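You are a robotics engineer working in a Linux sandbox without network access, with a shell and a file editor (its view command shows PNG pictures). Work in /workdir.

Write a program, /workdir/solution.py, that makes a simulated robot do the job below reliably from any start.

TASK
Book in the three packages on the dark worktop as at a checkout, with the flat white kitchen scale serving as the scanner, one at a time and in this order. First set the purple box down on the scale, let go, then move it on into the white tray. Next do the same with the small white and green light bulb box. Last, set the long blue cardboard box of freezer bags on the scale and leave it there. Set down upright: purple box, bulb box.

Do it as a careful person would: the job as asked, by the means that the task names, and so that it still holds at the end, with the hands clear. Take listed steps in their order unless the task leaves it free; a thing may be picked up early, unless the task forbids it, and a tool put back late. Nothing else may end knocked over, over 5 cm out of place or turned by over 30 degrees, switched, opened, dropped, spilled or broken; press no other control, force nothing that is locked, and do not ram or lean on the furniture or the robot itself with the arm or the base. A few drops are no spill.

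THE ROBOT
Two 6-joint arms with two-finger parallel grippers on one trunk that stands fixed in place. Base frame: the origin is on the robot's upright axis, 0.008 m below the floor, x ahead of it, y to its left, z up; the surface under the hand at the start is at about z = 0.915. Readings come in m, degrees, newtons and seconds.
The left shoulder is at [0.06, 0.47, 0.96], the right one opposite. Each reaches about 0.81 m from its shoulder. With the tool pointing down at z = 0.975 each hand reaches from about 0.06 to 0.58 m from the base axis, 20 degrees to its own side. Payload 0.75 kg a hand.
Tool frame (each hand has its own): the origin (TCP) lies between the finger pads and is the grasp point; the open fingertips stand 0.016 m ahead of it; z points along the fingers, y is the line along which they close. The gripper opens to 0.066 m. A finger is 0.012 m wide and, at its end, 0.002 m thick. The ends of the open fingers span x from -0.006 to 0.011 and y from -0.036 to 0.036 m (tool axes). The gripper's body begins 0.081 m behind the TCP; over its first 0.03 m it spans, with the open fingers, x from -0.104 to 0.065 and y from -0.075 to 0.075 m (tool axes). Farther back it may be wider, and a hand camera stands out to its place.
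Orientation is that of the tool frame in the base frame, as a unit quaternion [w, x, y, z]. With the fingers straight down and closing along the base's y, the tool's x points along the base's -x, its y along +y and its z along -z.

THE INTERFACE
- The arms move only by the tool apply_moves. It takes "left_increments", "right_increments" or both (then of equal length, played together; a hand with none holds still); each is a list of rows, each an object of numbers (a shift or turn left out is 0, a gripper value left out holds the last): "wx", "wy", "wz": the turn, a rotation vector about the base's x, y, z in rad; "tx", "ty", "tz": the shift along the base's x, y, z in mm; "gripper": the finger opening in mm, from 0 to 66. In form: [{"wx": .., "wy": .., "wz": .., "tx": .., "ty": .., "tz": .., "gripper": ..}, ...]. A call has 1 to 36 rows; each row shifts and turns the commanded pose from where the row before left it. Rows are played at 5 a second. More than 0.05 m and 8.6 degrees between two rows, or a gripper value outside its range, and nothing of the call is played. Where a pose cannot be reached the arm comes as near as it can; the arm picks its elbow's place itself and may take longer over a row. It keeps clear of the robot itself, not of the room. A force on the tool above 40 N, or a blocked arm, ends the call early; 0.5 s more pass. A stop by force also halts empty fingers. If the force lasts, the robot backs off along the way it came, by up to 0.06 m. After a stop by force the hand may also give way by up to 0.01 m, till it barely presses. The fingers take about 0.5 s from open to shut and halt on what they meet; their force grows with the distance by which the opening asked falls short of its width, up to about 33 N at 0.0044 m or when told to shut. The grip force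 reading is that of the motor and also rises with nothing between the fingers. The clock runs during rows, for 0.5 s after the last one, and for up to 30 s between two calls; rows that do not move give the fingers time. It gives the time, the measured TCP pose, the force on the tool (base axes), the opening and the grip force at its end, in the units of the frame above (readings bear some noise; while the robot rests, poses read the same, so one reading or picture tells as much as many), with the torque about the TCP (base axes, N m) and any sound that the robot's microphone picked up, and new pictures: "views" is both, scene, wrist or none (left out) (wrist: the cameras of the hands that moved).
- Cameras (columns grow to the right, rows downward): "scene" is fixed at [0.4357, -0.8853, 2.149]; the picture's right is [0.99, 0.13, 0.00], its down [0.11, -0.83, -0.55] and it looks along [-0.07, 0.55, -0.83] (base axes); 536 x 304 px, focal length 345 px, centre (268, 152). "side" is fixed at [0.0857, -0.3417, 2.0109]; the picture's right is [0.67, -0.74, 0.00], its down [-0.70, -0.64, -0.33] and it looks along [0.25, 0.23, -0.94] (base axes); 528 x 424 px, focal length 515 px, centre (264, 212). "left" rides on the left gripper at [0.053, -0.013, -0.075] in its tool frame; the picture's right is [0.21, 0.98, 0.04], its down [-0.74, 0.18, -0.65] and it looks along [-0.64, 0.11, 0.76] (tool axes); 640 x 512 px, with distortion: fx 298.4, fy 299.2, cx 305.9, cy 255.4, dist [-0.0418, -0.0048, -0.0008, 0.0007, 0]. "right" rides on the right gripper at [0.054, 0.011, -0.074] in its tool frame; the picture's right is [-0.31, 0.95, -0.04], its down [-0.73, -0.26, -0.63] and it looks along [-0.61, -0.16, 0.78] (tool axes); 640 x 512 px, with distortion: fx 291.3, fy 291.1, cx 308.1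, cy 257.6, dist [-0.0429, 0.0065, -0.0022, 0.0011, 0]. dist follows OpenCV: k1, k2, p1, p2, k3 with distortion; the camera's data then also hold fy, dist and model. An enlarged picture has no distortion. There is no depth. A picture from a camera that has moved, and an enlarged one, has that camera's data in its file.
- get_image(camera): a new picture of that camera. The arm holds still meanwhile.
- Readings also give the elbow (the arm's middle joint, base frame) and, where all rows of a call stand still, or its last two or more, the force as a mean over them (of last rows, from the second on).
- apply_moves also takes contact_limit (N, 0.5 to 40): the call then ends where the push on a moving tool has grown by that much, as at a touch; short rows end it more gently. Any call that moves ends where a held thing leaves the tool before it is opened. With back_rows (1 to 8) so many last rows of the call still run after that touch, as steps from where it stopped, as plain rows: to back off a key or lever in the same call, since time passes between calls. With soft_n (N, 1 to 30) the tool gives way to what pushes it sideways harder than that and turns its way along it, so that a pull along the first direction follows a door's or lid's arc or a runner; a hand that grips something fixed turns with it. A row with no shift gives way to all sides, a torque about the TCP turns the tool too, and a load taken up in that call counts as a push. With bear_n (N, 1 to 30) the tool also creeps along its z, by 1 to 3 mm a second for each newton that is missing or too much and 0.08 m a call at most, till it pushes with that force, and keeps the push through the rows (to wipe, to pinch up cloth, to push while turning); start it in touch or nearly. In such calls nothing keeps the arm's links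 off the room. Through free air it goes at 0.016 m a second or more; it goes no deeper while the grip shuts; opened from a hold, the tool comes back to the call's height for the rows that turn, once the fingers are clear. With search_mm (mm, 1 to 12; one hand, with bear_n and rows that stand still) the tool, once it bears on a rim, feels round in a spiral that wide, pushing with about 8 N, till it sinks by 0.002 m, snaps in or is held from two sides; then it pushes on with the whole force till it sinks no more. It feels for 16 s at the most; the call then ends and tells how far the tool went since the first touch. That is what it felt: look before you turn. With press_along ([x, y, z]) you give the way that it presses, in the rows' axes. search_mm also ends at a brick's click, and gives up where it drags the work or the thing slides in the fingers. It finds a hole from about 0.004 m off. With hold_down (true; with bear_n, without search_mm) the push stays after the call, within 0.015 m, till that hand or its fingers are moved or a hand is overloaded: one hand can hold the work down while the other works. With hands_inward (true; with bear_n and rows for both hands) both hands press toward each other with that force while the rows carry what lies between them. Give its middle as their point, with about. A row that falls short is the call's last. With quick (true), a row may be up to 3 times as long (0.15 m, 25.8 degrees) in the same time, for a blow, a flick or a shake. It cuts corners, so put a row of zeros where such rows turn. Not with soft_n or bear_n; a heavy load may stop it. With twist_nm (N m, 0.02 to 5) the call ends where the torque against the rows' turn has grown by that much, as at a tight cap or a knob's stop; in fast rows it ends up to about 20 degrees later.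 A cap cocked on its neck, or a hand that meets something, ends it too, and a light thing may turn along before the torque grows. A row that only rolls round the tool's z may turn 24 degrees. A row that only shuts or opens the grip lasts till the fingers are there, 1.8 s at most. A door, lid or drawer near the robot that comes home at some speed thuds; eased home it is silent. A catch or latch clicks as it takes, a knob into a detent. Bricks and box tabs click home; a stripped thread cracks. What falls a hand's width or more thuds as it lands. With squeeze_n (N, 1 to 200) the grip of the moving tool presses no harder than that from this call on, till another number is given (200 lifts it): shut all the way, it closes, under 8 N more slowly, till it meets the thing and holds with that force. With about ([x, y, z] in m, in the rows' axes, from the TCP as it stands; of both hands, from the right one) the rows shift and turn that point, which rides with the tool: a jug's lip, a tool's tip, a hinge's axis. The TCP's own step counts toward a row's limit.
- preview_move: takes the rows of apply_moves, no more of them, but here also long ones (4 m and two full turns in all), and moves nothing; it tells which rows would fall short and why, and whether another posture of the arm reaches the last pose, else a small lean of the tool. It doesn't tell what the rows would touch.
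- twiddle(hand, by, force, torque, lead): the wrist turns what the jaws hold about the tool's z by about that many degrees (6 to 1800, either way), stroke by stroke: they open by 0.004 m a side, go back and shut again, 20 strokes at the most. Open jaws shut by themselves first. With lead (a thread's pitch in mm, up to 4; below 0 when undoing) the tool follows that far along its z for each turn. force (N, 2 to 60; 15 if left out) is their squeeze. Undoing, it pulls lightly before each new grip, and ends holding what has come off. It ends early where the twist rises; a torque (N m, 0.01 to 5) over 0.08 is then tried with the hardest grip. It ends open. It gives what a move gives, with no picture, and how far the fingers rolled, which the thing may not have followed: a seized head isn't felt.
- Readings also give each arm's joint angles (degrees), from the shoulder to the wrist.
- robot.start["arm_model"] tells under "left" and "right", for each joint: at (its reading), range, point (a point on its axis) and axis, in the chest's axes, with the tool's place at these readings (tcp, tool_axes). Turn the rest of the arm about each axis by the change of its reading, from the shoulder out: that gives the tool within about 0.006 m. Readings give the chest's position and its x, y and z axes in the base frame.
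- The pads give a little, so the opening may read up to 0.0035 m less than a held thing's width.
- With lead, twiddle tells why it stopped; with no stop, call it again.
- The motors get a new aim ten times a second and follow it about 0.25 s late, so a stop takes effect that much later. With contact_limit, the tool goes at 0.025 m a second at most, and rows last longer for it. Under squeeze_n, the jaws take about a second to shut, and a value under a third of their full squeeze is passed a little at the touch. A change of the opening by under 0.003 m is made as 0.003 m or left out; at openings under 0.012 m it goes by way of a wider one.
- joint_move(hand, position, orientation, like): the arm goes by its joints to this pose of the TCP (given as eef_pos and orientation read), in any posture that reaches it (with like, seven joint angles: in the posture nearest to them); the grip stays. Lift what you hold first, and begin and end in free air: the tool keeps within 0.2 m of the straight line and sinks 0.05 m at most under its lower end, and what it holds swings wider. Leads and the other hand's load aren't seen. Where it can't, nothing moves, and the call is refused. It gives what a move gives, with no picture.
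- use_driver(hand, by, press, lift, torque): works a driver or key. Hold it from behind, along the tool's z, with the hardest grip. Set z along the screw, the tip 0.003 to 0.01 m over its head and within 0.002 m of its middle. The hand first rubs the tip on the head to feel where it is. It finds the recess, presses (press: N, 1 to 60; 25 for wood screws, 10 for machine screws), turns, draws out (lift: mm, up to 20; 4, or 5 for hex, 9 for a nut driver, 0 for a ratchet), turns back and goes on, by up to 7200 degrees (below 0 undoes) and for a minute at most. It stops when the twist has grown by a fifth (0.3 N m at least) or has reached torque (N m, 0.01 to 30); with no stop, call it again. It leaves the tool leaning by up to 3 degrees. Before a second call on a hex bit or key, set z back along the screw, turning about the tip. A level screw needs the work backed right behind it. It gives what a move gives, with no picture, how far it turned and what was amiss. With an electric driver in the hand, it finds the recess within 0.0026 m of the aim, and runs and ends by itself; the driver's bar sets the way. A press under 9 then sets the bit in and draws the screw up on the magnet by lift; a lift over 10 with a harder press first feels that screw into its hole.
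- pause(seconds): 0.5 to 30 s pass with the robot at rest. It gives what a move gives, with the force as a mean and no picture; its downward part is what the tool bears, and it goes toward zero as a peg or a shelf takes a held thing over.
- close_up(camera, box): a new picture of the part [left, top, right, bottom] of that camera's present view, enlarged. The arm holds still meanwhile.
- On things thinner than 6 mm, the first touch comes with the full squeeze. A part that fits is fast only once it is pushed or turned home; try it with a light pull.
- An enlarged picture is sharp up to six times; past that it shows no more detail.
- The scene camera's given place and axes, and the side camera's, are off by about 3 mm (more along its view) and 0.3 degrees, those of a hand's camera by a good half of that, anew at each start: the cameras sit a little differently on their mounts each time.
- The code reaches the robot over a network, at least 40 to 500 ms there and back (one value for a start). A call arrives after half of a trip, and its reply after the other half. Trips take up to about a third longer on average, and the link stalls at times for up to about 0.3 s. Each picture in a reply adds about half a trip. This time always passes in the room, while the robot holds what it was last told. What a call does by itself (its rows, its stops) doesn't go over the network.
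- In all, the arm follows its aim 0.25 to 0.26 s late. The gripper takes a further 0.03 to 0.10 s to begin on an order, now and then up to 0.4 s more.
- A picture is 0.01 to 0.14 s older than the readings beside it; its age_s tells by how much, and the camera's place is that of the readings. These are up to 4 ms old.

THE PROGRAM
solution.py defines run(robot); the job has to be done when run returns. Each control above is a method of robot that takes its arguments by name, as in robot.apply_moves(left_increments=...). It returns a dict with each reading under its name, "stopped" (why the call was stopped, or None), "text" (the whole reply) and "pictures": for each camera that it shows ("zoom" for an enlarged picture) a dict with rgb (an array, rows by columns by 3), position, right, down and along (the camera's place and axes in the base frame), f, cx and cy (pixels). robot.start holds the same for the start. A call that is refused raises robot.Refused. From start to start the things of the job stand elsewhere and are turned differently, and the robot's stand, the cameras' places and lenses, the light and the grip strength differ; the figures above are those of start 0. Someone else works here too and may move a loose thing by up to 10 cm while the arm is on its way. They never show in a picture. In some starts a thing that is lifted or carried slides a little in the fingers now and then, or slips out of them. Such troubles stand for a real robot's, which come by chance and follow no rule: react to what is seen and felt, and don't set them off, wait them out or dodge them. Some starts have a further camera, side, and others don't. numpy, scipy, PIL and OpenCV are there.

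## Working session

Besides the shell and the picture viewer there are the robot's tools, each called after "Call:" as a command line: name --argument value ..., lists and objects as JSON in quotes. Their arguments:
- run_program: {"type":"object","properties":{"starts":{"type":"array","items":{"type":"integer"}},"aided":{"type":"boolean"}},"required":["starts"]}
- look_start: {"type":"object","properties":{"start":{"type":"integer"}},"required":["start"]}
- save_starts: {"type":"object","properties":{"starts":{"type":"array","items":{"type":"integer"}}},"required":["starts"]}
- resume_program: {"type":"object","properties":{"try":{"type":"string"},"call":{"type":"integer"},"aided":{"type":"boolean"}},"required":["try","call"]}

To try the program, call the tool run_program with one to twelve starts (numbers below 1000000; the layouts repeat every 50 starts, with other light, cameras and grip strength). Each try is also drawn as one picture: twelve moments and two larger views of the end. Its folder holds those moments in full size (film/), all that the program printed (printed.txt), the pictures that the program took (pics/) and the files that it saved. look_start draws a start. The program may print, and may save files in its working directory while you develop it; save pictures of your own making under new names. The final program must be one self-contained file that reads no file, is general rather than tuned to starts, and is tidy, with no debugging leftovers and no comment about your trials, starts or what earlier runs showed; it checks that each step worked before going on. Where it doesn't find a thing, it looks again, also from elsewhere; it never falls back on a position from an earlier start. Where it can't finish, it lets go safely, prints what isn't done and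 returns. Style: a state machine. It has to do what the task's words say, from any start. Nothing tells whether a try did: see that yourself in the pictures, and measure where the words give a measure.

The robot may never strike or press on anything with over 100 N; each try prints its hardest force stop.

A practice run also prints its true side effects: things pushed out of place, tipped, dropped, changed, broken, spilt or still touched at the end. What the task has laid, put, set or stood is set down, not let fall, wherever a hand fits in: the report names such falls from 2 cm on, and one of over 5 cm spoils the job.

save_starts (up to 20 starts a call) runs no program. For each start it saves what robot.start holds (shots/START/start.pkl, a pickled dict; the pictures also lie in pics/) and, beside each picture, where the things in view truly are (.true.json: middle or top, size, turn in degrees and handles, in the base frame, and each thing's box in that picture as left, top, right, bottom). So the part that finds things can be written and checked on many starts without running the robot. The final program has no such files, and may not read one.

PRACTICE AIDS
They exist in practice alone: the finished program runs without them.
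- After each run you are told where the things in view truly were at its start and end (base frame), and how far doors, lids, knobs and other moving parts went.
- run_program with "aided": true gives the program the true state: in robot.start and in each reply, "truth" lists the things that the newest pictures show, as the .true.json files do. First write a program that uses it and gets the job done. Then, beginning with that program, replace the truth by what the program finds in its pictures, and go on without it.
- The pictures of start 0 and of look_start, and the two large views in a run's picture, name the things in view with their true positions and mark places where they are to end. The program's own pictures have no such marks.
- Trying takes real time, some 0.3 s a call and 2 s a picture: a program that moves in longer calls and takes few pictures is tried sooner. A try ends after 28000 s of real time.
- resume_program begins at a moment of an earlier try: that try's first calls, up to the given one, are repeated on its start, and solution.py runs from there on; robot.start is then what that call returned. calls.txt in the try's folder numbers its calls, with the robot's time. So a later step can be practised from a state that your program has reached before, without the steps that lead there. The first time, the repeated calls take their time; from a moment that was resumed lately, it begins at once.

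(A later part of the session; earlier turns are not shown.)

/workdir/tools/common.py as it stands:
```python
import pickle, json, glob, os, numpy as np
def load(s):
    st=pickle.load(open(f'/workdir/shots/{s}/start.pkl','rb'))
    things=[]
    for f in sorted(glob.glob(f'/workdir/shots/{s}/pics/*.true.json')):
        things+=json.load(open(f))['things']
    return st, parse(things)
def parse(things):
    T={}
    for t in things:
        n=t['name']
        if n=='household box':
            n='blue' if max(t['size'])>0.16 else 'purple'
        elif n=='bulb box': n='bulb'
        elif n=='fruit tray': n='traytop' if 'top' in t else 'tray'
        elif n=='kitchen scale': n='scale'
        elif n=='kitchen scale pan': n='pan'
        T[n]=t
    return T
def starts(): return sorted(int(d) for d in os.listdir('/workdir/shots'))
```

View /workdir/v/m_scene.png

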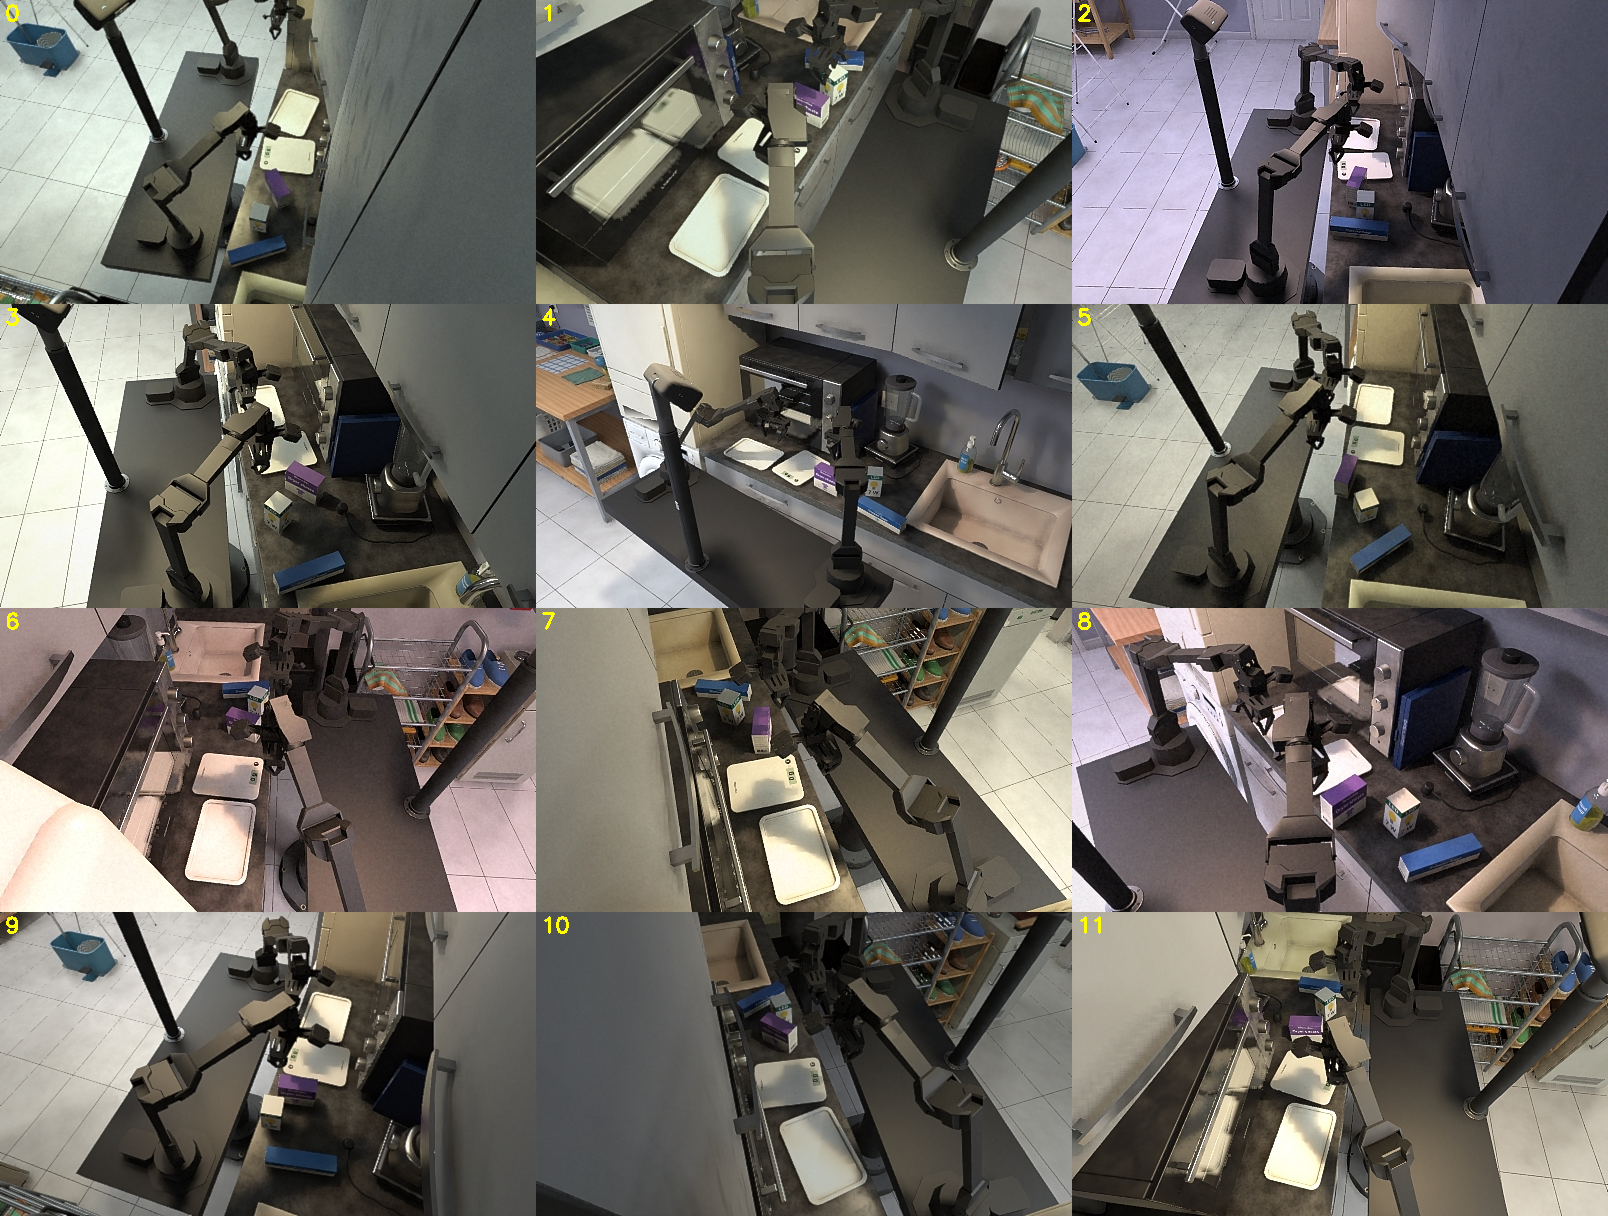

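View /workdir/v/m_side.png

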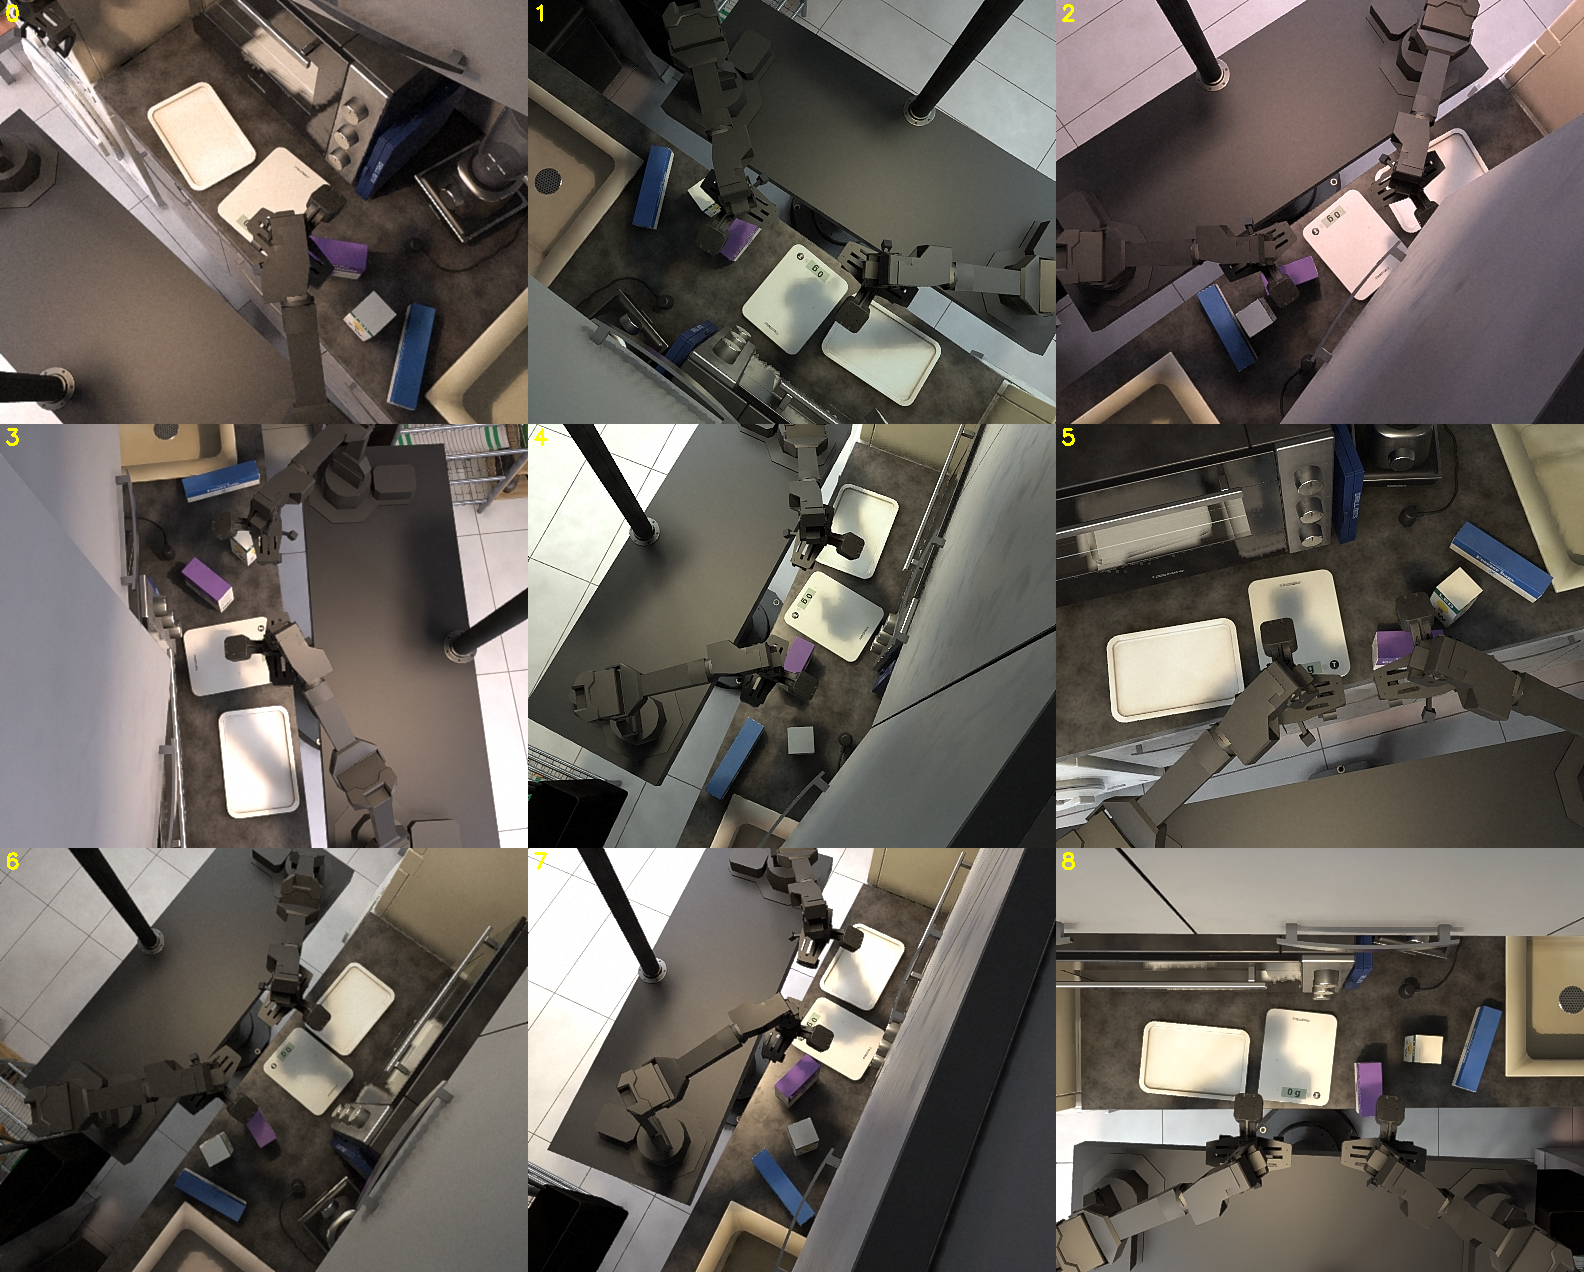

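View /workdir/v/m_right.png

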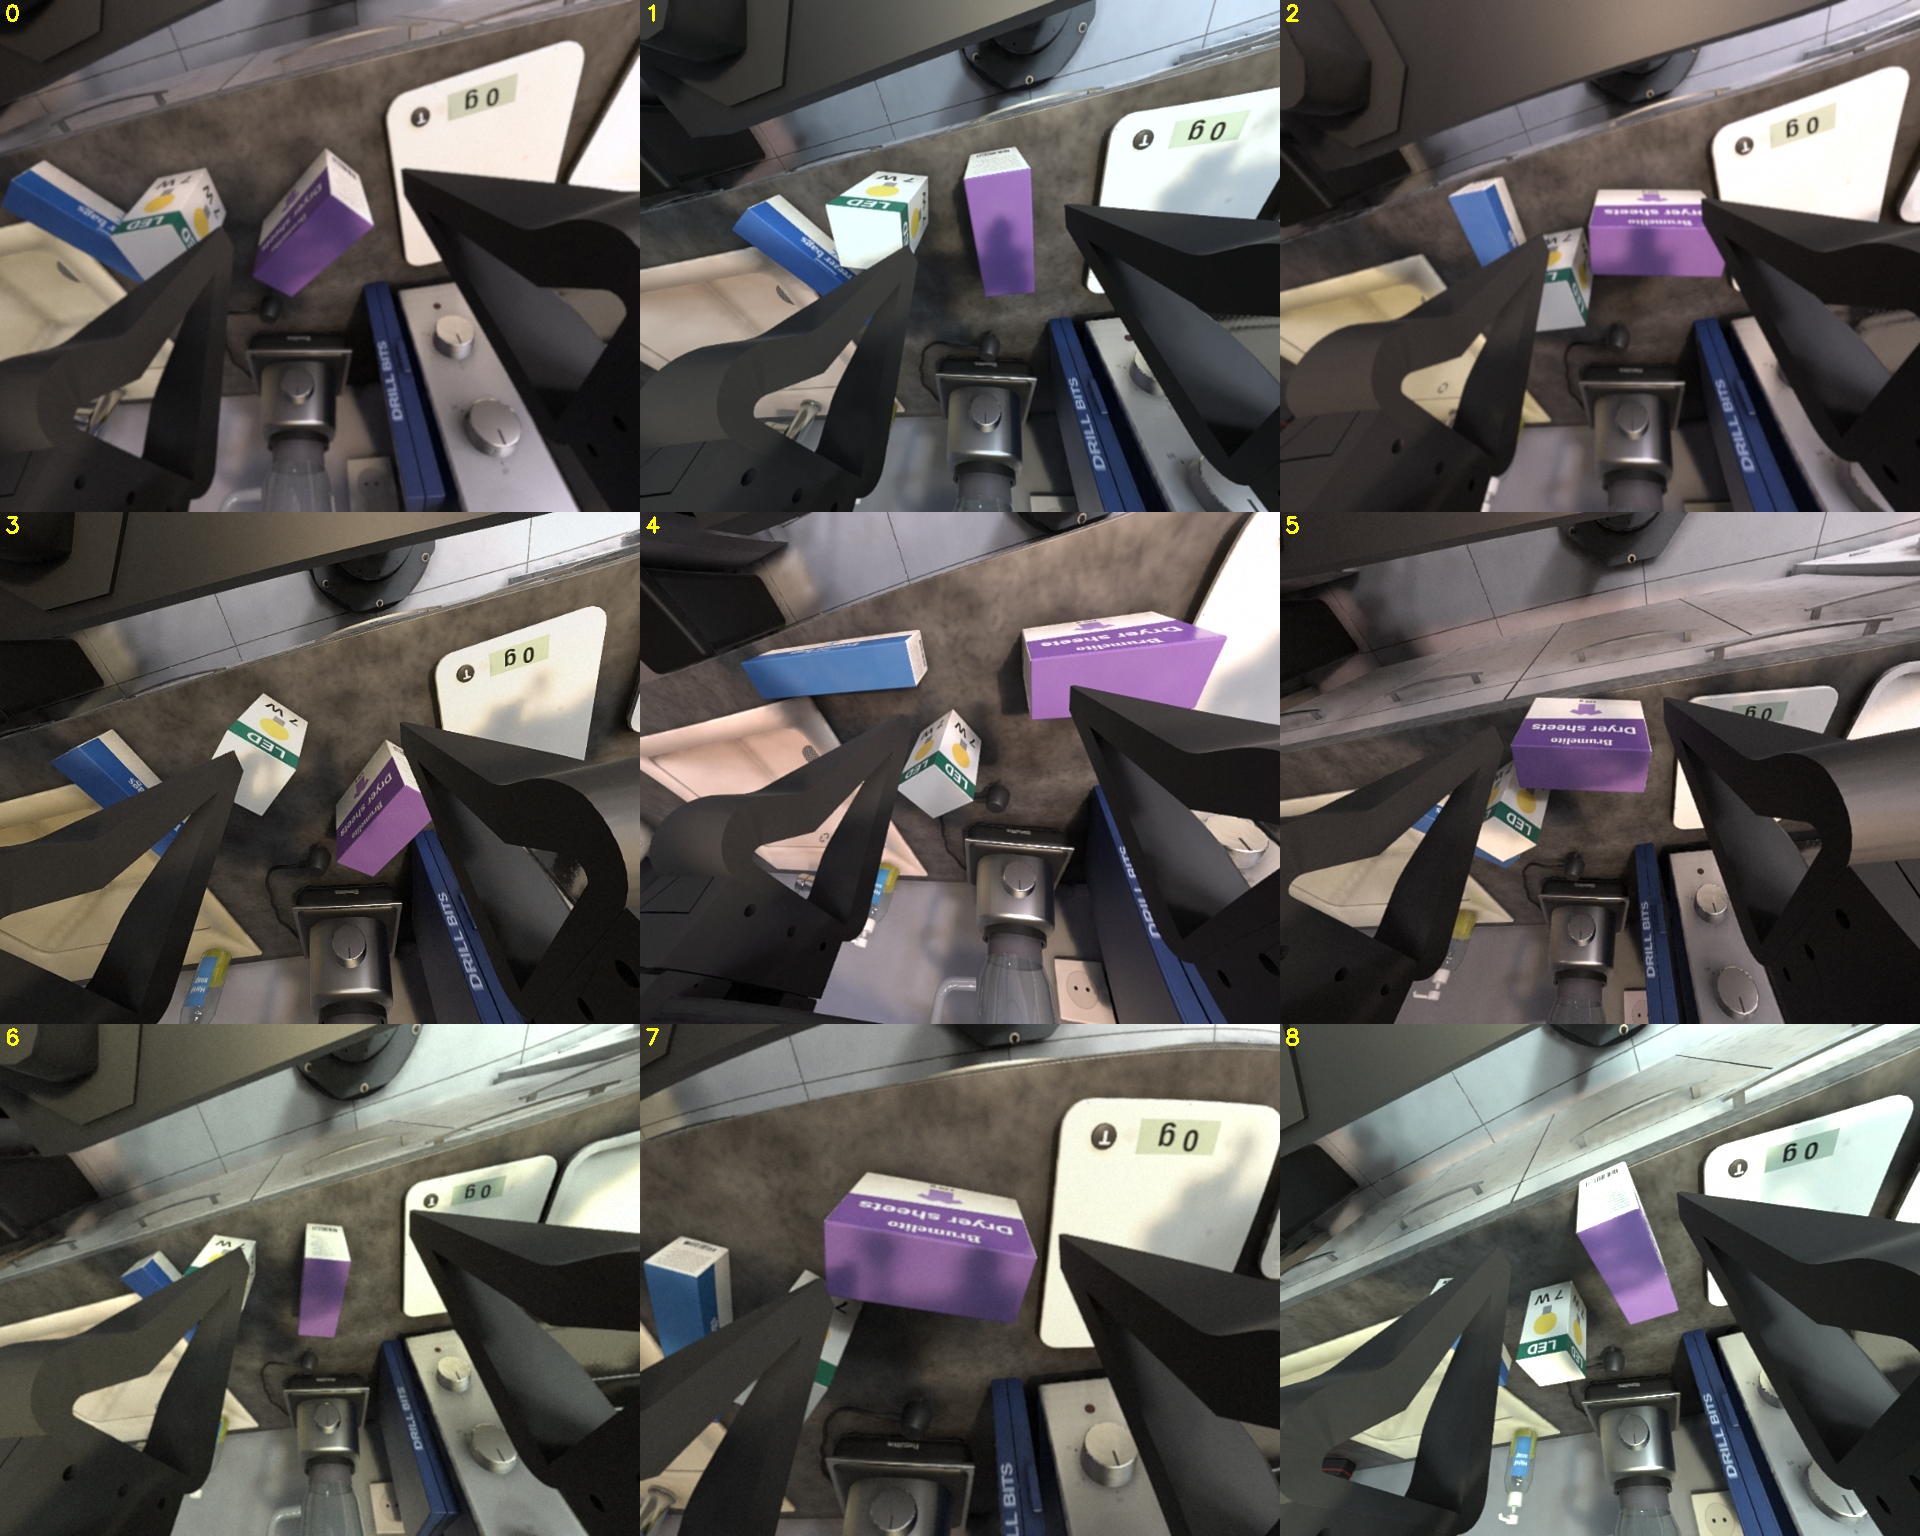

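```bash
cd /workdir; python3 -c "
import sys; sys.path.insert(0,'tools')
from common import *
from scipy.spatial.transform import Rotation as Ro
np.set_printoptions(precision=4,suppress=True,linewidth=150)
for h in ['left','right']:
    A=[]
    for s in starts():
        st,T=load(s); p=st['pictures'][h]
        R=Ro.from_quat(st[h+'_orientation'],scalar_first=True).as_matrix()
        A.append(np.r_[R.T@(p['position']-st[h+'_eef_pos']),R.T@p['along'],R.T@p['right'],p['f']])
    A=np.array(A); print(h,A.min(0),A.mean(0),A.max(0),sep='\n')
# layout in the oven's frame
rows={}
for s in starts():
    st,T=load(s); d=T['mini oven timer dial']; a=np.arctan2(d['axis'][1],d['axis'][0]); o=np.array(d['centre'])
    R=Ro.from_rotvec([0,0,a]).as_matrix()
    for n,t in T.items():
        c=np.array(t.get('centre',t.get('top')))
        if n=='mini oven door': c=np.array(t['handles'][0])
        rows.setdefault(n,[]).append(np.r_[R.T@(c-o)+[0,0,.121],(t.get('size',[0,0,0])+[0])[:3]])
    rows.setdefault('robot',[]).append(np.r_[R.T@(-o),np.degrees(a),0,0])
for n,r in rows.items():
    r=np.array(r); print(n,len(r),r.min(0)[:3],r.max(0)[:3],r[0,3:])
"
cat > solution.py <<'E'
import numpy as np, pickle, time
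from scipy.spatial.transform import Rotation as Ro
def toolR(heading,tilt):
    return Ro.from_euler('z',heading,degrees=True).as_matrix()@Ro.from_euler('y',-tilt,degrees=True).as_matrix()@np.diag([-1.,1,-1])
def run(robot):
    log=[]
    st=robot.start
    cmd={h:(np.array(st[h+'_eef_pos']),Ro.from_quat(st[h+'_orientation'],scalar_first=True).as_matrix()) for h in('left','right')}
    def move(h,p,R,g=None,step=0.025,**kw):
        p0,R0=cmd[h]; d=np.array(p)-p0; w=Ro.from_matrix(R@R0.T).as_rotvec()
        n=int(max(1,np.ceil(np.linalg.norm(d)/step),np.ceil(np.degrees(np.linalg.norm(w))/6)))
        row=dict(zip(('tx','ty','tz','wx','wy','wz'),map(float,np.r_[d*1000/n,w/n])))
        if g is not None: row['gripper']=g
        r=robot.apply_moves(**{h+'_increments':[row]*n},**kw)
        cmd[h]=(np.array(p,float),R)
        Rm=Ro.from_quat(r[h+'_orientation'],scalar_first=True).as_matrix()
        print(h,'t',r['time_s'],'cmd',np.round(p,4),'err mm',np.round((np.array(r[h+'_eef_pos'])-p)*1000,1),'deg',np.round(Ro.from_matrix(Rm@R.T).as_rotvec(degrees=True),1),'F',r[h+'_contact_force'],r['stopped'],r[h+'_joint angles'])
        log.append((h,cmd[h],{k:v for k,v in r.items() if k!='pictures'}))
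        return r
    r=move('right',[0.30,-0.15,1.2],toolR(0,0)); print(r['text'])
    move('left',[0.30,0.12,1.25],toolR(-90,55),views='wrist')
    move('right',[0.30,-0.15,1.2],toolR(0,0))
    move('right',[0.30,-0.15,1.2],toolR(0,0))
    move('right',[0.30,-0.15,1.2],toolR(90,0)); robot.get_image(camera='left')
    move('right',[0.30,-0.15,1.2],toolR(0,0))
    move('right',[0.30,-0.15,1.2],toolR(-90,0)); r=robot.get_image(camera='left'); print(r['text'], r.keys())
    move('right',[0.30,-0.15,1.2],toolR(0,0))
    move('left',[0.2,0.35,1.15],toolR(-45,10),views='wrist')
    R=toolR(45,40)
    p=np.array([0.40,-0.09,1.06])
    move('right',p,R,views='both')
    y=R[:,1]
    for d in [1,1,1,1,1,1,-1,-1,-1,-1,-1,-1,-1,-1,4,4,-4,-4]:
        p=p+y*d/1000; move('right',p,R)
    for d in [-2,-2,-2,-2,2,2,2,2,2,2]:
        p=p+np.array([0,0,d/1000]); move('right',p,R)
    r=robot.close_up(camera='scene',box=[200,70,360,280]); print(r['text']); print({k:(v if k!='rgb' else v.shape) for k,v in r['pictures']['zoom'].items()})
    r=robot.close_up(camera='scene',box=[230,100,320,190]); print({k:(v if k!='rgb' else v.shape) for k,v in r['pictures']['zoom'].items()})
    r=robot.close_up(camera='right',box=[180,100,460,320]); print({k:(v if k!='rgb' else v.shape) for k,v in r['pictures']['zoom'].items()})
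    r=robot.close_up(camera='side',box=[200,150,350,300])
    print(robot.preview_move(right_increments=[{'tx':200,'ty':200}]))
    move('right',p,R,g=0,views='wrist')
    move('right',p,R,g=30,views='wrist')
    pickle.dump(log,open('log.pkl','wb'))
E
```

```text
left
[  0.0429  -0.0195  -0.0761  -0.656    0.0896   0.7457   0.1434   0.944   -0.0911 235.1   ]
[  0.0486  -0.0144  -0.0733  -0.5855   0.1524   0.7934   0.2478   0.9664  -0.003  275.7125]
[  0.0545  -0.0076  -0.0709  -0.5      0.2204   0.85     0.3298   0.9896   0.0861 348.1   ]
right
[  0.0418   0.0061  -0.0746  -0.6425  -0.2248   0.7554  -0.3312   0.9424  -0.1145 225.1   ]
[  0.0489   0.0122  -0.0714  -0.5796  -0.146    0.7991  -0.2498   0.9658  -0.0054 269.9725]
[  0.0542   0.019   -0.0684  -0.5069  -0.0905   0.8528  -0.1552   0.9878   0.1025 353.9   ]
purple 40 [-0.2359 -0.1524  0.05  ] [-0.0797 -0.1009  0.05  ] [0.12 0.05 0.1 ]
pan 40 [-0.126   0.0378  0.018 ] [-0.1023  0.0674  0.018 ] [0.146 0.14  0.   ]
traytop 40 [-0.1661  0.2741  0.006 ] [-0.1382  0.3165  0.006 ] [0.216 0.136 0.   ]
bulb 40 [-0.2347 -0.3459  0.055 ] [-0.0667 -0.1726  0.055 ] [0.06 0.06 0.11]
blue 40 [-0.2264 -0.4207  0.025 ] [-0.0851 -0.3015  0.025 ] [0.2   0.045 0.05 ]
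kitchen scale tare button 39 [-0.2355 -0.0267  0.019 ] [-0.1903  0.0195  0.02  ] [0. 0. 0.]
mini oven function dial 40 [0.    0.    0.217] [0.    0.    0.218] [0. 0. 0.]
mini oven temperature dial 40 [0.    0.    0.312] [0.    0.    0.313] [0. 0. 0.]
mini oven timer dial 40 [0.    0.    0.121] [0.    0.    0.121] [0. 0. 0.]
scale 39 [-0.1442  0.0396  0.009 ] [-0.1204  0.0657  0.009 ] [0.17  0.22  0.018]
washing machine power button 4 [-0.2703  0.6322 -0.068 ] [-0.2669  0.6325 -0.068 ] [0. 0. 0.]
blender plug 34 [ 0.     -0.2577  0.024 ] [ 0.0711 -0.178   0.025 ] [0.036 0.036 0.049]
tray 38 [-0.1661  0.2741  0.007 ] [-0.1382  0.3165  0.007 ] [0.24  0.16  0.014]
washing machine start button 3 [-0.2681  0.6322 -0.115 ] [-0.2669  0.6325 -0.115 ] [0. 0. 0.]
washing machine delay button 2 [-0.2675  0.6813 -0.125 ] [-0.2669  0.6816 -0.125 ] [0. 0. 0.]
mini oven door 36 [-0.0191  0.2842  0.355 ] [-0.0158  0.2858  0.355 ] [0. 0. 0.]
robot 40 [-0.674  -0.0057 -1.038 ] [-0.489   0.1369 -1.019 ] [-5.7679  0.      0.    ]
blender speed dial 25 [ 0.1195 -0.2123  0.1   ] [ 0.122 -0.21   0.1  ] [0. 0. 0.]
drill bit case 17 [ 0.1568 -0.1009  0.131 ] [ 0.2061 -0.0792  0.131 ] [0.016 0.26  0.262]
drill bit case lid 9 [ 0.1626 -0.0674  0.131 ] [ 0.1834 -0.0581  0.131 ] [0. 0. 0.]
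mini oven rack 2 [0.1765 0.2798 0.173 ] [0.1785 0.2808 0.173 ] [0. 0. 0.]
worktop drawer 21 [-0.0395  0.1506 -0.146 ] [-0.0369  0.1526 -0.146 ] [0. 0. 0.]
blender jug 2 [ 0.1891 -0.2527  0.264 ] [ 0.1898 -0.2518  0.264 ] [0.176 0.124 0.215]
tumble dryer door 1 [-0.2588  0.8997  0.476 ] [-0.2588  0.8997  0.476 ] [0. 0. 0.]
tumble dryer condenser door 1 [-0.261   1.0121  0.088 ] [-0.261   1.0121  0.088 ] [0. 0. 0.]
washing machine programme dial 1 [-0.2804  0.8845 -0.1   ] [-0.2804  0.8845 -0.1   ] [0. 0. 0.]
washing machine temperature button 1 [-0.2707  0.7769 -0.125 ] [-0.2707  0.7769 -0.125 ] [0. 0. 0.]
blender jug rotor 2 [ 0.1944 -0.2279  0.186 ] [ 0.195 -0.227  0.186] [0. 0. 0.]
blender 1 [ 0.1944 -0.2279  0.084 ] [ 0.1944 -0.2279  0.084 ] [0.176 0.176 0.168]
```

Call:
run_program --starts '[0]' --aided true

```text
start 0: the program ran to its end; ended at 56 s after 47 calls; force stops 0; side effects: none; picture: runs/003_start0/film.png
truly, at the start (base frame, m): household box middle [0.384, -0.267, 0.965], turned 123.0 degrees; kitchen scale pan top [0.427, -0.082, 0.933], turned -90.0 degrees; fruit tray top [0.413, 0.158, 0.921], turned -105.0 degrees; bulb box middle [0.337, -0.396, 0.97], turned 84.0 degrees; household box middle [0.343, -0.508, 0.94], turned 25.0 degrees; kitchen scale tare button middle [0.323, -0.137, 0.935], slid to -0.0 (shut 0.0, open 0.002); mini oven function dial middle [0.535, -0.143, 1.132], turned to 0.0 degrees (shut 0.0, open 140.0); mini oven temperature dial middle [0.535, -0.143, 1.228], turned to 0.0 degrees (shut 0.0, open 240.0); mini oven timer dial middle [0.535, -0.143, 1.036], turned to 0.0 degrees (shut 0.0, open 240.0); kitchen scale middle [0.409, -0.082, 0.924], turned -90.0 degrees; washing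 machine power button middle [0.333, 0.513, 0.847], slid to -0.0 (shut 0.0, open 0.003); blender plug middle [0.528, -0.372, 0.94], turned 2.0 degrees; fruit tray middle [0.413, 0.158, 0.922], turned -105.0 degrees; washing machine start button middle [0.333, 0.513, 0.8], slid to -0.0 (shut 0.0, open 0.003); washing machine delay button middle [0.338, 0.562, 0.79], slid to -0.0 (shut 0.0, open 0.003); mini oven door middle [0.58, 0.132, 1.128], turned to 0.0 degrees (shut 0.0, open 86.0)
truly, at the end (base frame, m): household box middle [0.384, -0.267, 0.965], turned 123.0 degrees; kitchen scale pan top [0.427, -0.082, 0.933], turned -90.0 degrees; fruit tray top [0.413, 0.158, 0.921], turned -105.0 degrees; bulb box middle [0.337, -0.396, 0.97], turned 84.0 degrees; household box middle [0.343, -0.508, 0.94], turned 25.0 degrees; kitchen scale middle [0.409, -0.082, 0.924], turned -90.0 degrees; mini oven timer dial middle [0.535, -0.143, 1.036], turned to 0.0 degrees (shut 0.0, open 240.0); mini oven function dial middle [0.535, -0.143, 1.132], turned to 0.0 degrees (shut 0.0, open 140.0); mini oven temperature dial middle [0.535, -0.143, 1.228], turned to 0.0 degrees (shut 0.0, open 240.0); fruit tray middle [0.413, 0.158, 0.922], turned -105.0 degrees; mini oven door middle [0.58, 0.132, 1.128], turned to 0.0 degrees (shut 0.0, open 86.0); drill bit case lid middle [0.679, -0.209, 1.046], turned to -0.0 degrees (shut 0.0, open 100.0); worktop drawer middle [0.512, 0.011, 0.769], slid to 0.0 (shut 0.0, open 0.4); drill bit case middle [0.679, -0.232, 1.046], turned -94.0 degrees; blender plug middle [0.528, -0.372, 0.94], turned 2.0 degrees; blender speed dial middle [0.634, -0.366, 1.015], turned to 0.0 degrees (shut 0.0, open 120.0)
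truly, parts that move: kitchen scale tare button slides from 0 (shut) to 2 (open) mm: -0 at the start, -0 to -0 on the way, -0 at the end; mini oven function dial turns from 0 (shut) to 140 (open) degrees: 0 at the start, 0 to 0 on the way, 0 at the end; mini oven temperature dial turns from 0 (shut) to 240 (open) degrees: 0 at the start, 0 to 0 on the way, 0 at the end; mini oven timer dial turns from 0 (shut) to 240 (open) degrees: 0 at the start, 0 to 0 on the way, 0 at the end; washing machine power button slides from 0 (shut) to 3 (open) mm: -0 at the start, -0 to -0 on the way, -0 at the end; washing machine start button slides from 0 (shut) to 3 (open) mm: -0 at the start, -0 to -0 on the way, -0 at the end; washing machine delay button slides from 0 (shut) to 3 (open) mm: -0 at the start, -0 to -0 on the way, -0 at the end; mini oven door turns from 0 (shut) to 86 (open) degrees: 0 at the start, 0 to 0 on the way, 0 at the end
, 'size': [0.2, 0.045, 0.05], 'yaw': 25.0, 'tilt': 0, 'foot_top_z': [0.915, 0.965]}, {'name': 'kitchen scale', 'centre': [0.409, -0.082, 0.924], 'size': [0.17, 0.22, 0.018], 'yaw': -90.0, 'tilt': 0, 'foot_top_z': [0.915, 0.933]}, {'name': 'mini oven timer dial', 'centre': [0.535, -0.143, 1.036], 'handles': [[0.531, -0.143, 1.036]], 'moves': 'turns', 'axis': [0.99, -0.1, 0.0], 'pivot': [0.548, -0.145, 1.036], 'now': 0.0, 'shut_open': [0.0, 240.0]}, {'name': 'mini oven function dial', 'centre': [0.535, -0.143, 1.132], 'handles': [[0.531, -0.143, 1.132]], 'moves': 'turns', 'axis': [0.99, -0.1, 0.0], 'pivot': [0.548, -0.145, 1.132], 'now': 0.0, 'shut_open': [0.0, 140.0]}, {'name': 'mini oven temperature dial', 'centre': [0.535, -0.143, 1.228], 'handles': [[0.531, -0.143, 1.228]], 'moves': 'turns', 'axis': [0.99, -0.1, 0.0], 'pivot': [0.548, -0.145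, 1.228], 'now': 0.0, 'shut_open': [0.0, 240.0]}, {'name': 'fruit tray', 'centre': [0.413, 0.158, 0.922], 'size': [0.24, 0.16, 0.014], 'yaw': -105.0, 'tilt': 0, 'foot_top_z': [0.915, 0.929]}, {'name': 'mini oven door', 'centre': [0.58, 0.132, 1.128], 'handles': [[0.546, 0.142, 1.27]], 'moves': 'turns', 'axis': [-0.1, -0.99, 0.0], 'pivot': [0.577, 0.088, 0.955], 'now': 0.0, 'shut_open': [0.0, 86.0]}, {'name': 'drill bit case lid', 'centre': [0.679, -0.209, 1.046], 'handles': [[0.546, -0.203, 1.045]], 'moves': 'turns', 'axis': [0.0, 0.0, -1.0], 'pivot': [0.81, -0.231, 0.915], 'now': -0.0, 'shut_open': [0.0, 100.0]}, {'name': 'worktop drawer', 'centre': [0.512, 0.011, 0.769], 'handles': [[0.287, 0.045, 0.81]], 'moves': 'slides', 'axis': [-0.99, 0.1, 0.0], 'now': 0.0, 'shut_open': [0.0, 0.4]}, {'name': 'drill bit case', 'centre': [0.679, -0.232, 1.046], 'size': [0.016, 0.26, 0.262], 'yaw': -94.0, 'tilt': 0, 'foot_top_z': [0.915, 1.177]}, {'name': 'blender plug', 'centre': [0.528, -0.372, 0.94], 'size': [0.036, 0.036, 0.049], 'yaw': 2.0, 'tilt': 11, 'foot_top_z': [0.912, 0.967]}, {'name': 'blender speed dial', 'centre': [0.634, -0.366, 1.015], 'handles': [[0.631, -0.365, 1.015]], 'moves': 'turns', 'axis': [0.95, -0.3, 0.0], 'pivot': [0.643, -0.369, 1.015], 'now': 0.0, 'shut_open': [0.0, 120.0]}], 'pictures': {}}
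right t 54.4 cmd [ 0.4014 -0.0914  1.064 ] err mm [ -2.3  -3.1 -20.3] deg [ 1.8  4.3 -4.5] F [-1.5, -2.0, -6.3] None [48.6, 5.3, 0.0, 94.8, -2.5, 41.8, 10.8]
right t 55.6 cmd [ 0.4014 -0.0914  1.064 ] err mm [ -2.3  -3.1 -20.3] deg [ 1.7  4.3 -4.4] F [-1.7, -2.5, -7.5] None [48.6, 5.3, 0.0, 94.8, -2.5, 41.8, 10.8]
```

```bash
cd /workdir; ls -R runs/003_start0; cut -c1-330 runs/003_start0/printed.txt; head -5 runs/003_start0/calls.txt | cut -c1-300
```

```text
runs/003_start0:
calls.txt
film
film.png
log.pkl
pics
printed.txt
solution.py

runs/003_start0/film:
00_0s.png
01_6s.png
02_11s.png
03_18s.png
04_25s.png
05_27s.png
06_33s.png
07_38s.png
08_43s.png
09_49s.png
10_54s.png
11_56s.png

runs/003_start0/pics:
000_left.json
000_left.png
000_right.json
000_right.png
000_scene.json
000_scene.png
000_side.json
000_side.png
002_left.json
002_left.png
007_left.json
007_left.png
012_left.json
012_left.png
014_left.json
014_left.png
016_right.json
016_right.png
016_scene.json
016_scene.png
049_zoom.json
049_zoom.png
050_zoom.json
050_zoom.png
051_zoom.json
051_zoom.png
052_zoom.json
052_zoom.png
054_right.json
054_right.png
056_right.json
056_right.png
right t 1.4 cmd [ 0.3  -0.15  1.2 ] err mm [ 0.2 -1.3 -1.5] deg [0.  0.1 0.1] F [-11.0, -16.2, -18.7] None [52.9, 19.3, 0.0, 35.1, 0.1, 125.7, 52.8]
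time_s: 1.4
left_eef_pos: [0.2932, 0.411, 1.1574]
left_orientation: [-0.004, 0.0, 1.0, 0.001]
left_contact_force: [1.0, -1.4, 0.5]
left_moment: [0.11, -0.04, 0.05]
left_finger_gap: 0.066
left_finger_force: 0.1
left_joint angles: [14.1, -19.2, 0.0, 90.9, 0.1, 108.8, 14.1]
left_elbow: [0.019, 0.48, 1.2628]
right_eef_pos: [0.3002, -0.1513, 1.1985]
right_orientation: [-0.001, -0.001, 1.0, 0.0]
right_contact_force: [-11.0, -16.2, -18.7]
right_moment: [0.18, -0.1, 0.09]
right_finger_gap: 0.066
right_finger_force: 0.1
right_joint angles: [52.9, 19.3, 0.0, 35.1, 0.1, 125.7, 52.8]
right_elbow: [0.154, -0.3459, 1.2238]
right joints allow a turn about the tool's z of: [120.0, -220.0]
chest position: [0.0001, 0.0002, 0.9601]
chest axes: [[1.0, 0.0, 0.0], [0.0, 1.0, 0.0], [0.0, 0.0, 1.0]]
left t 5.7 cmd [0.3  0.12 1.25] err mm [ 1.5  3.3 -6.4] deg [0.5 1.1 0.3] F [-8.5, 8.5, -10.1] None [37.1, -7.5, 0.0, 79.3, 42.9, 73.7, -51.3]
right t 6.6 cmd [ 0.3  -0.15  1.2 ] err mm [ 0.3 -0.9 -0.6] deg [0.1 0.  0.1] F [-11.6, -17.1, -18.2] None [53.0, 19.6, 0.0, 34.5, 0.1, 126.0, 52.9]
right t 7.5 cmd [ 0.3  -0.15  1.2 ] err mm [ 0.3 -0.9 -0.6] deg [0.1 0.  0.1] F [-11.4, -17.2, -18.8] None [53.0, 19.6, 0.0, 34.5, 0.1, 126.0, 52.9]
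right t 10.6 cmd [ 0.3  -0.15  1.2 ] err mm [-0.6  0.8 -4.1] deg [  0.2   1.  -21.5] F [-3.5, -2.1, -3.1] None [52.8, 19.6, 0.0, 35.1, 1.1, 125.7, -15.2]
right t 14.5 cmd [ 0.3  -0.15  1.2 ] err mm [ 0.8 -0.8 -3.3] deg [ -0.7  -0.3 -20.6] F [-6.3, -10.5, -12.0] None [53.3, 19.6, 0.0, 35.0, -0.8, 125.8, 73.4]
right t 17.8 cmd [ 0.3  -0.15  1.2 ] err mm [ 1.  -0.1 -8.7] deg [-1.7 -0.2 -6. ] F [7.6, 7.1, 8.5] None [53.6, 19.6, 0.0, 36.2, -1.3, 125.4, 148.8]
taken dict_keys(['stopped', 'text', 'taken', 'truth', 'pictures'])
right t 21.7 cmd [ 0.3  -0.15  1.2 ] err mm [  2.5   3.6 -14.5] deg [-1.   0.5 -6.4] F [8.9, 13.6, 8.4] None [53.2, 19.4, 0.0, 37.9, -0.2, 123.8, 59.5]
left t 24.6 cmd [0.2  0.35 1.15] err mm [ 2.3 -3.   0.9] deg [-0.4 -0.  -0.6] F [5.5, -6.5, 7.6] None [39.3, -35.8, 0.0, 104.4, 1.5, 101.2, -6.0]
right t 27.3 cmd [ 0.4  -0.09  1.06] err mm [ -2.9  -1.3 -14.2] deg [ 1.8  3.9 -4.6] F [8.0, 10.0, 3.9] None [49.3, 5.3, 0.0, 94.5, -3.7, 41.8, 12.1]
right t 28.4 cmd [ 0.3993 -0.0893  1.06  ] err mm [ -1.9  -2.3 -14.9] deg [ 1.9  3.8 -4.4] F [8.1, 9.8, 2.8] None [49.1, 5.3, 0.0, 94.7, -3.4, 41.5, 11.8]
right t 29.3 cmd [ 0.3986 -0.0886  1.06  ] err mm [ -1.4  -2.9 -14.9] deg [ 2.   3.8 -4.5] F [10.3, 9.5, 3.3] None [49.2, 5.3, 0.0, 94.7, -3.5, 41.5, 11.9]
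right t 30.2 cmd [ 0.3979 -0.0879  1.06  ] err mm [ -1.1  -3.  -14.9] deg [ 2.   3.8 -4.5] F [7.4, 6.2, 1.8] None [49.3, 5.3, 0.0, 94.7, -3.6, 41.5, 12.2]
right t 31.0 cmd [ 0.3972 -0.0872  1.06  ] err mm [ -0.6  -3.6 -15.3] deg [ 2.   3.8 -4.5] F [9.4, 10.0, 3.5] None [49.4, 5.3, 0.0, 94.8, -3.7, 41.4, 12.2]
right t 31.9 cmd [ 0.3965 -0.0865  1.06  ] err mm [ -0.7  -3.7 -15.3] deg [ 2.   3.8 -4.5] F [7.3, 7.0, 1.5] None [49.5, 5.3, 0.0, 94.8, -3.8, 41.4, 12.4]
right t 32.8 cmd [ 0.3958 -0.0858  1.06  ] err mm [ -0.7  -3.7 -15.2] deg [ 2.   3.8 -4.5] F [5.6, 5.5, 1.0] None [49.7, 5.3, 0.0, 94.8, -3.9, 41.4, 12.7]
right t 33.6 cmd [ 0.3965 -0.0865  1.06  ] err mm [ -1.4  -3.  -15.2] deg [ 2.   3.8 -4.5] F [6.2, 6.2, 1.3] None [49.7, 5.3, 0.0, 94.8, -4.0, 41.4, 12.7]
right t 34.5 cmd [ 0.3972 -0.0872  1.06  ] err mm [ -2.1  -2.3 -15.2] deg [ 2.   3.8 -4.5] F [7.7, 8.7, 3.6] None [49.7, 5.3, 0.0, 94.8, -4.0, 41.4, 12.7]
right t 35.4 cmd [ 0.3979 -0.0879  1.06  ] err mm [ -2.8  -1.6 -15.2] deg [ 1.9  3.8 -4.4] F [4.9, 6.2, 0.3] None [49.7, 5.3, 0.0, 94.8, -3.9, 41.4, 12.6]
right t 36.2 cmd [ 0.3986 -0.0886  1.06  ] err mm [ -3.   -1.3 -15.4] deg [ 1.9  3.8 -4.4] F [3.7, 6.1, 0.2] None [49.5, 5.3, 0.0, 94.8, -3.8, 41.4, 12.3]
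right t 37.1 cmd [ 0.3993 -0.0893  1.06  ] err mm [ -2.6  -1.6 -15.3] deg [ 1.9  3.8 -4.4] F [4.9, 6.6, 1.3] None [49.3, 5.3, 0.0, 94.8, -3.6, 41.4, 12.0]
right t 38.0 cmd [ 0.4  -0.09  1.06] err mm [ -2.9  -1.2 -15.3] deg [ 1.9  3.8 -4.4] F [8.0, 10.8, 2.9] None [49.3, 5.3, 0.0, 94.8, -3.5, 41.4, 11.9]
right t 38.9 cmd [ 0.4007 -0.0907  1.06  ] err mm [ -2.4  -1.6 -15.6] deg [ 1.9  3.8 -4.4] F [4.6, 7.2, 1.2] None [49.0, 5.3, 0.0, 94.8, -3.2, 41.4, 11.5]
right t 39.8 cmd [ 0.4014 -0.0914  1.06  ] err mm [ -2.4  -1.7 -15.4] deg [ 1.8  3.9 -4.5] F [2.7, 5.3, -1.7] None [48.8, 5.3, 0.0, 94.8, -3.1, 41.4, 11.3]
right t 40.6 cmd [ 0.3986 -0.0886  1.06  ] err mm [ -1.   -3.3 -15.4] deg [ 2.1  3.8 -4.5] F [3.1, 2.1, -2.6] None [49.1, 5.3, 0.0, 94.8, -3.4, 41.4, 11.9]
right t 41.5 cmd [ 0.3958 -0.0858  1.06  ] err mm [ -0.4  -3.9 -15.1] deg [ 2.1  3.8 -4.5] F [2.2, 1.7, -2.7] None [49.6, 5.3, 0.0, 94.8, -3.9, 41.4, 12.5]
right t 42.4 cmd [ 0.3986 -0.0886  1.06  ] err mm [ -2.7  -1.9 -15.3] deg [ 2.   3.8 -4.5] F [2.2, 5.0, -1.8] None [49.5, 5.3, 0.0, 94.8, -3.7, 41.4, 12.2]
right t 43.2 cmd [ 0.4014 -0.0914  1.06  ] err mm [ -2.3  -1.8 -15.5] deg [ 1.9  3.9 -4.4] F [1.9, 4.4, -2.6] None [48.8, 5.3, 0.0, 94.8, -3.1, 41.4, 11.3]
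right t 44.1 cmd [ 0.4014 -0.0914  1.058 ] err mm [ -2.   -1.5 -13.2] deg [ 2.   3.8 -4.4] F [7.9, 9.5, 4.4] None [48.8, 5.3, 0.0, 94.8, -3.0, 41.2, 11.2]
right t 45.0 cmd [ 0.4014 -0.0914  1.056 ] err mm [ -1.9  -1.7 -13.4] deg [ 2.1  3.7 -4.4] F [7.3, 8.6, 4.6] None [48.8, 5.3, 0.0, 95.2, -3.0, 40.7, 11.2]
right t 45.9 cmd [ 0.4014 -0.0914  1.054 ] err mm [ -1.6  -2.2 -12.3] deg [ 2.1  3.7 -4.5] F [7.5, 9.7, 4.2] None [48.7, 5.3, 0.0, 95.4, -3.0, 40.5, 11.2]
right t 46.7 cmd [ 0.4014 -0.0914  1.052 ] err mm [ -1.6  -2.1 -11.1] deg [ 2.3  3.6 -4.4] F [6.0, 8.0, 4.8] None [48.7, 5.3, 0.0, 95.6, -3.0, 40.1, 11.1]
right t 47.7 cmd [ 0.4014 -0.0914  1.054 ] err mm [ -1.7  -2.3 -13.6] deg [ 2.1  3.7 -4.4] F [7.3, 9.9, 3.0] None [48.7, 5.3, 0.0, 95.7, -3.0, 40.1, 11.1]
right t 48.5 cmd [ 0.4014 -0.0914  1.056 ] err mm [ -2.   -3.1 -16.4] deg [ 2.   3.8 -4.4] F [-1.2, 0.7, -5.2] None [48.7, 5.3, 0.0, 95.7, -3.0, 40.4, 11.2]
right t 49.4 cmd [ 0.4014 -0.0914  1.058 ] err mm [ -2.4  -3.4 -18.7] deg [ 1.8  4.  -4.4] F [-2.0, -2.0, -7.1] None [48.7, 5.3, 0.0, 95.7, -3.0, 40.6, 11.2]
right t 50.3 cmd [ 0.4014 -0.0914  1.06  ] err mm [ -2.6  -3.6 -19.5] deg [ 1.7  4.1 -4.5] F [-3.3, -1.8, -7.3] None [48.7, 5.3, 0.0, 95.4, -3.0, 41.1, 11.1]
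right t 51.2 cmd [ 0.4014 -0.0914  1.062 ] err mm [ -2.3  -3.3 -19.7] deg [ 1.7  4.1 -4.5] F [0.0, -0.3, -6.0] None [48.7, 5.3, 0.0, 95.1, -3.0, 41.4, 11.1]
right t 52.0 cmd [ 0.4014 -0.0914  1.064 ] err mm [ -2.1  -3.3 -20.4] deg [ 1.5  4.2 -4.5] F [-2.6, -1.0, -8.2] None [48.7, 5.3, 0.0, 94.8, -2.9, 41.8, 11.1]
1.45 times; it has an f, cx and cy of its own
{'position': array([ 0.4357, -0.8853,  2.149 ]), 'right': array([0.9909, 0.1344, 0.    ]), 'down': array([ 0.1122, -0.8274, -0.5503]), 'along': array([-0.074 ,  0.5453, -0.835 ]), 'f': 499.4, 'cx': 250.6, 'cy': 118.7, 'age_s': 0.081, 'rgb': (304, 536, 3)}
{'position': array([ 0.4357, -0.8853,  2.149 ]), 'right': array([0.9909, 0.1344, 0.    ]), 'down': array([ 0.1122, -0.8274, -0.5503]), 'along': array([-0.074 ,  0.5453, -0.835 ]), 'f': 1165.2, 'cx': 244.4, 'cy': 175.6, 'age_s': 0.1, 'rgb': (304, 536, 3)}
{'position': array([ 0.3269, -0.1443,  1.0691]), 'right': array([-0.4418,  0.8491,  0.2895]), 'down': array([ 0.3596, -0.128 ,  0.9243]), 'along': array([ 0.8219,  0.5124, -0.2487]), 'f': 653.4, 'cx': 292.9, 'cy': 364.6, 'age_s': 0.096, 'rgb': (512, 640, 3)}
{'stopped': None, 'text': 'right hand would fall short: row 1 (row 1: the arm is stretched; short by 0.109 m and 0.0 degrees; no clear posture reaches the last pose from here)', 'right hand would fall short': 'row 1 (row 1: the arm is stretched; short by 0.109 m and 0.0 degrees; no clear posture reaches the last pose from here)'
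right t 54.4 cmd [ 0.4014 -0.0914  1.064 ] err mm [ -2.3  -3.1 -20.3] deg [ 1.8  4.3 -4.5] F [-1.5, -2.0, -6.3] None [48.6, 5.3, 0.0, 94.8, -2.5, 41.8, 10.8]
right t 55.6 cmd [ 0.4014 -0.0914  1.064 ] err mm [ -2.3  -3.1 -20.3] deg [ 1.7  4.3 -4.4] F [-1.7, -2.5, -7.5] None [48.6, 5.3, 0.0, 94.8, -2.5, 41.8, 10.8]
1 1.4 s apply_moves
2 5.7 s apply_moves
3 6.6 s apply_moves
4 7.5 s apply_moves
5 10.6 s apply_moves
```

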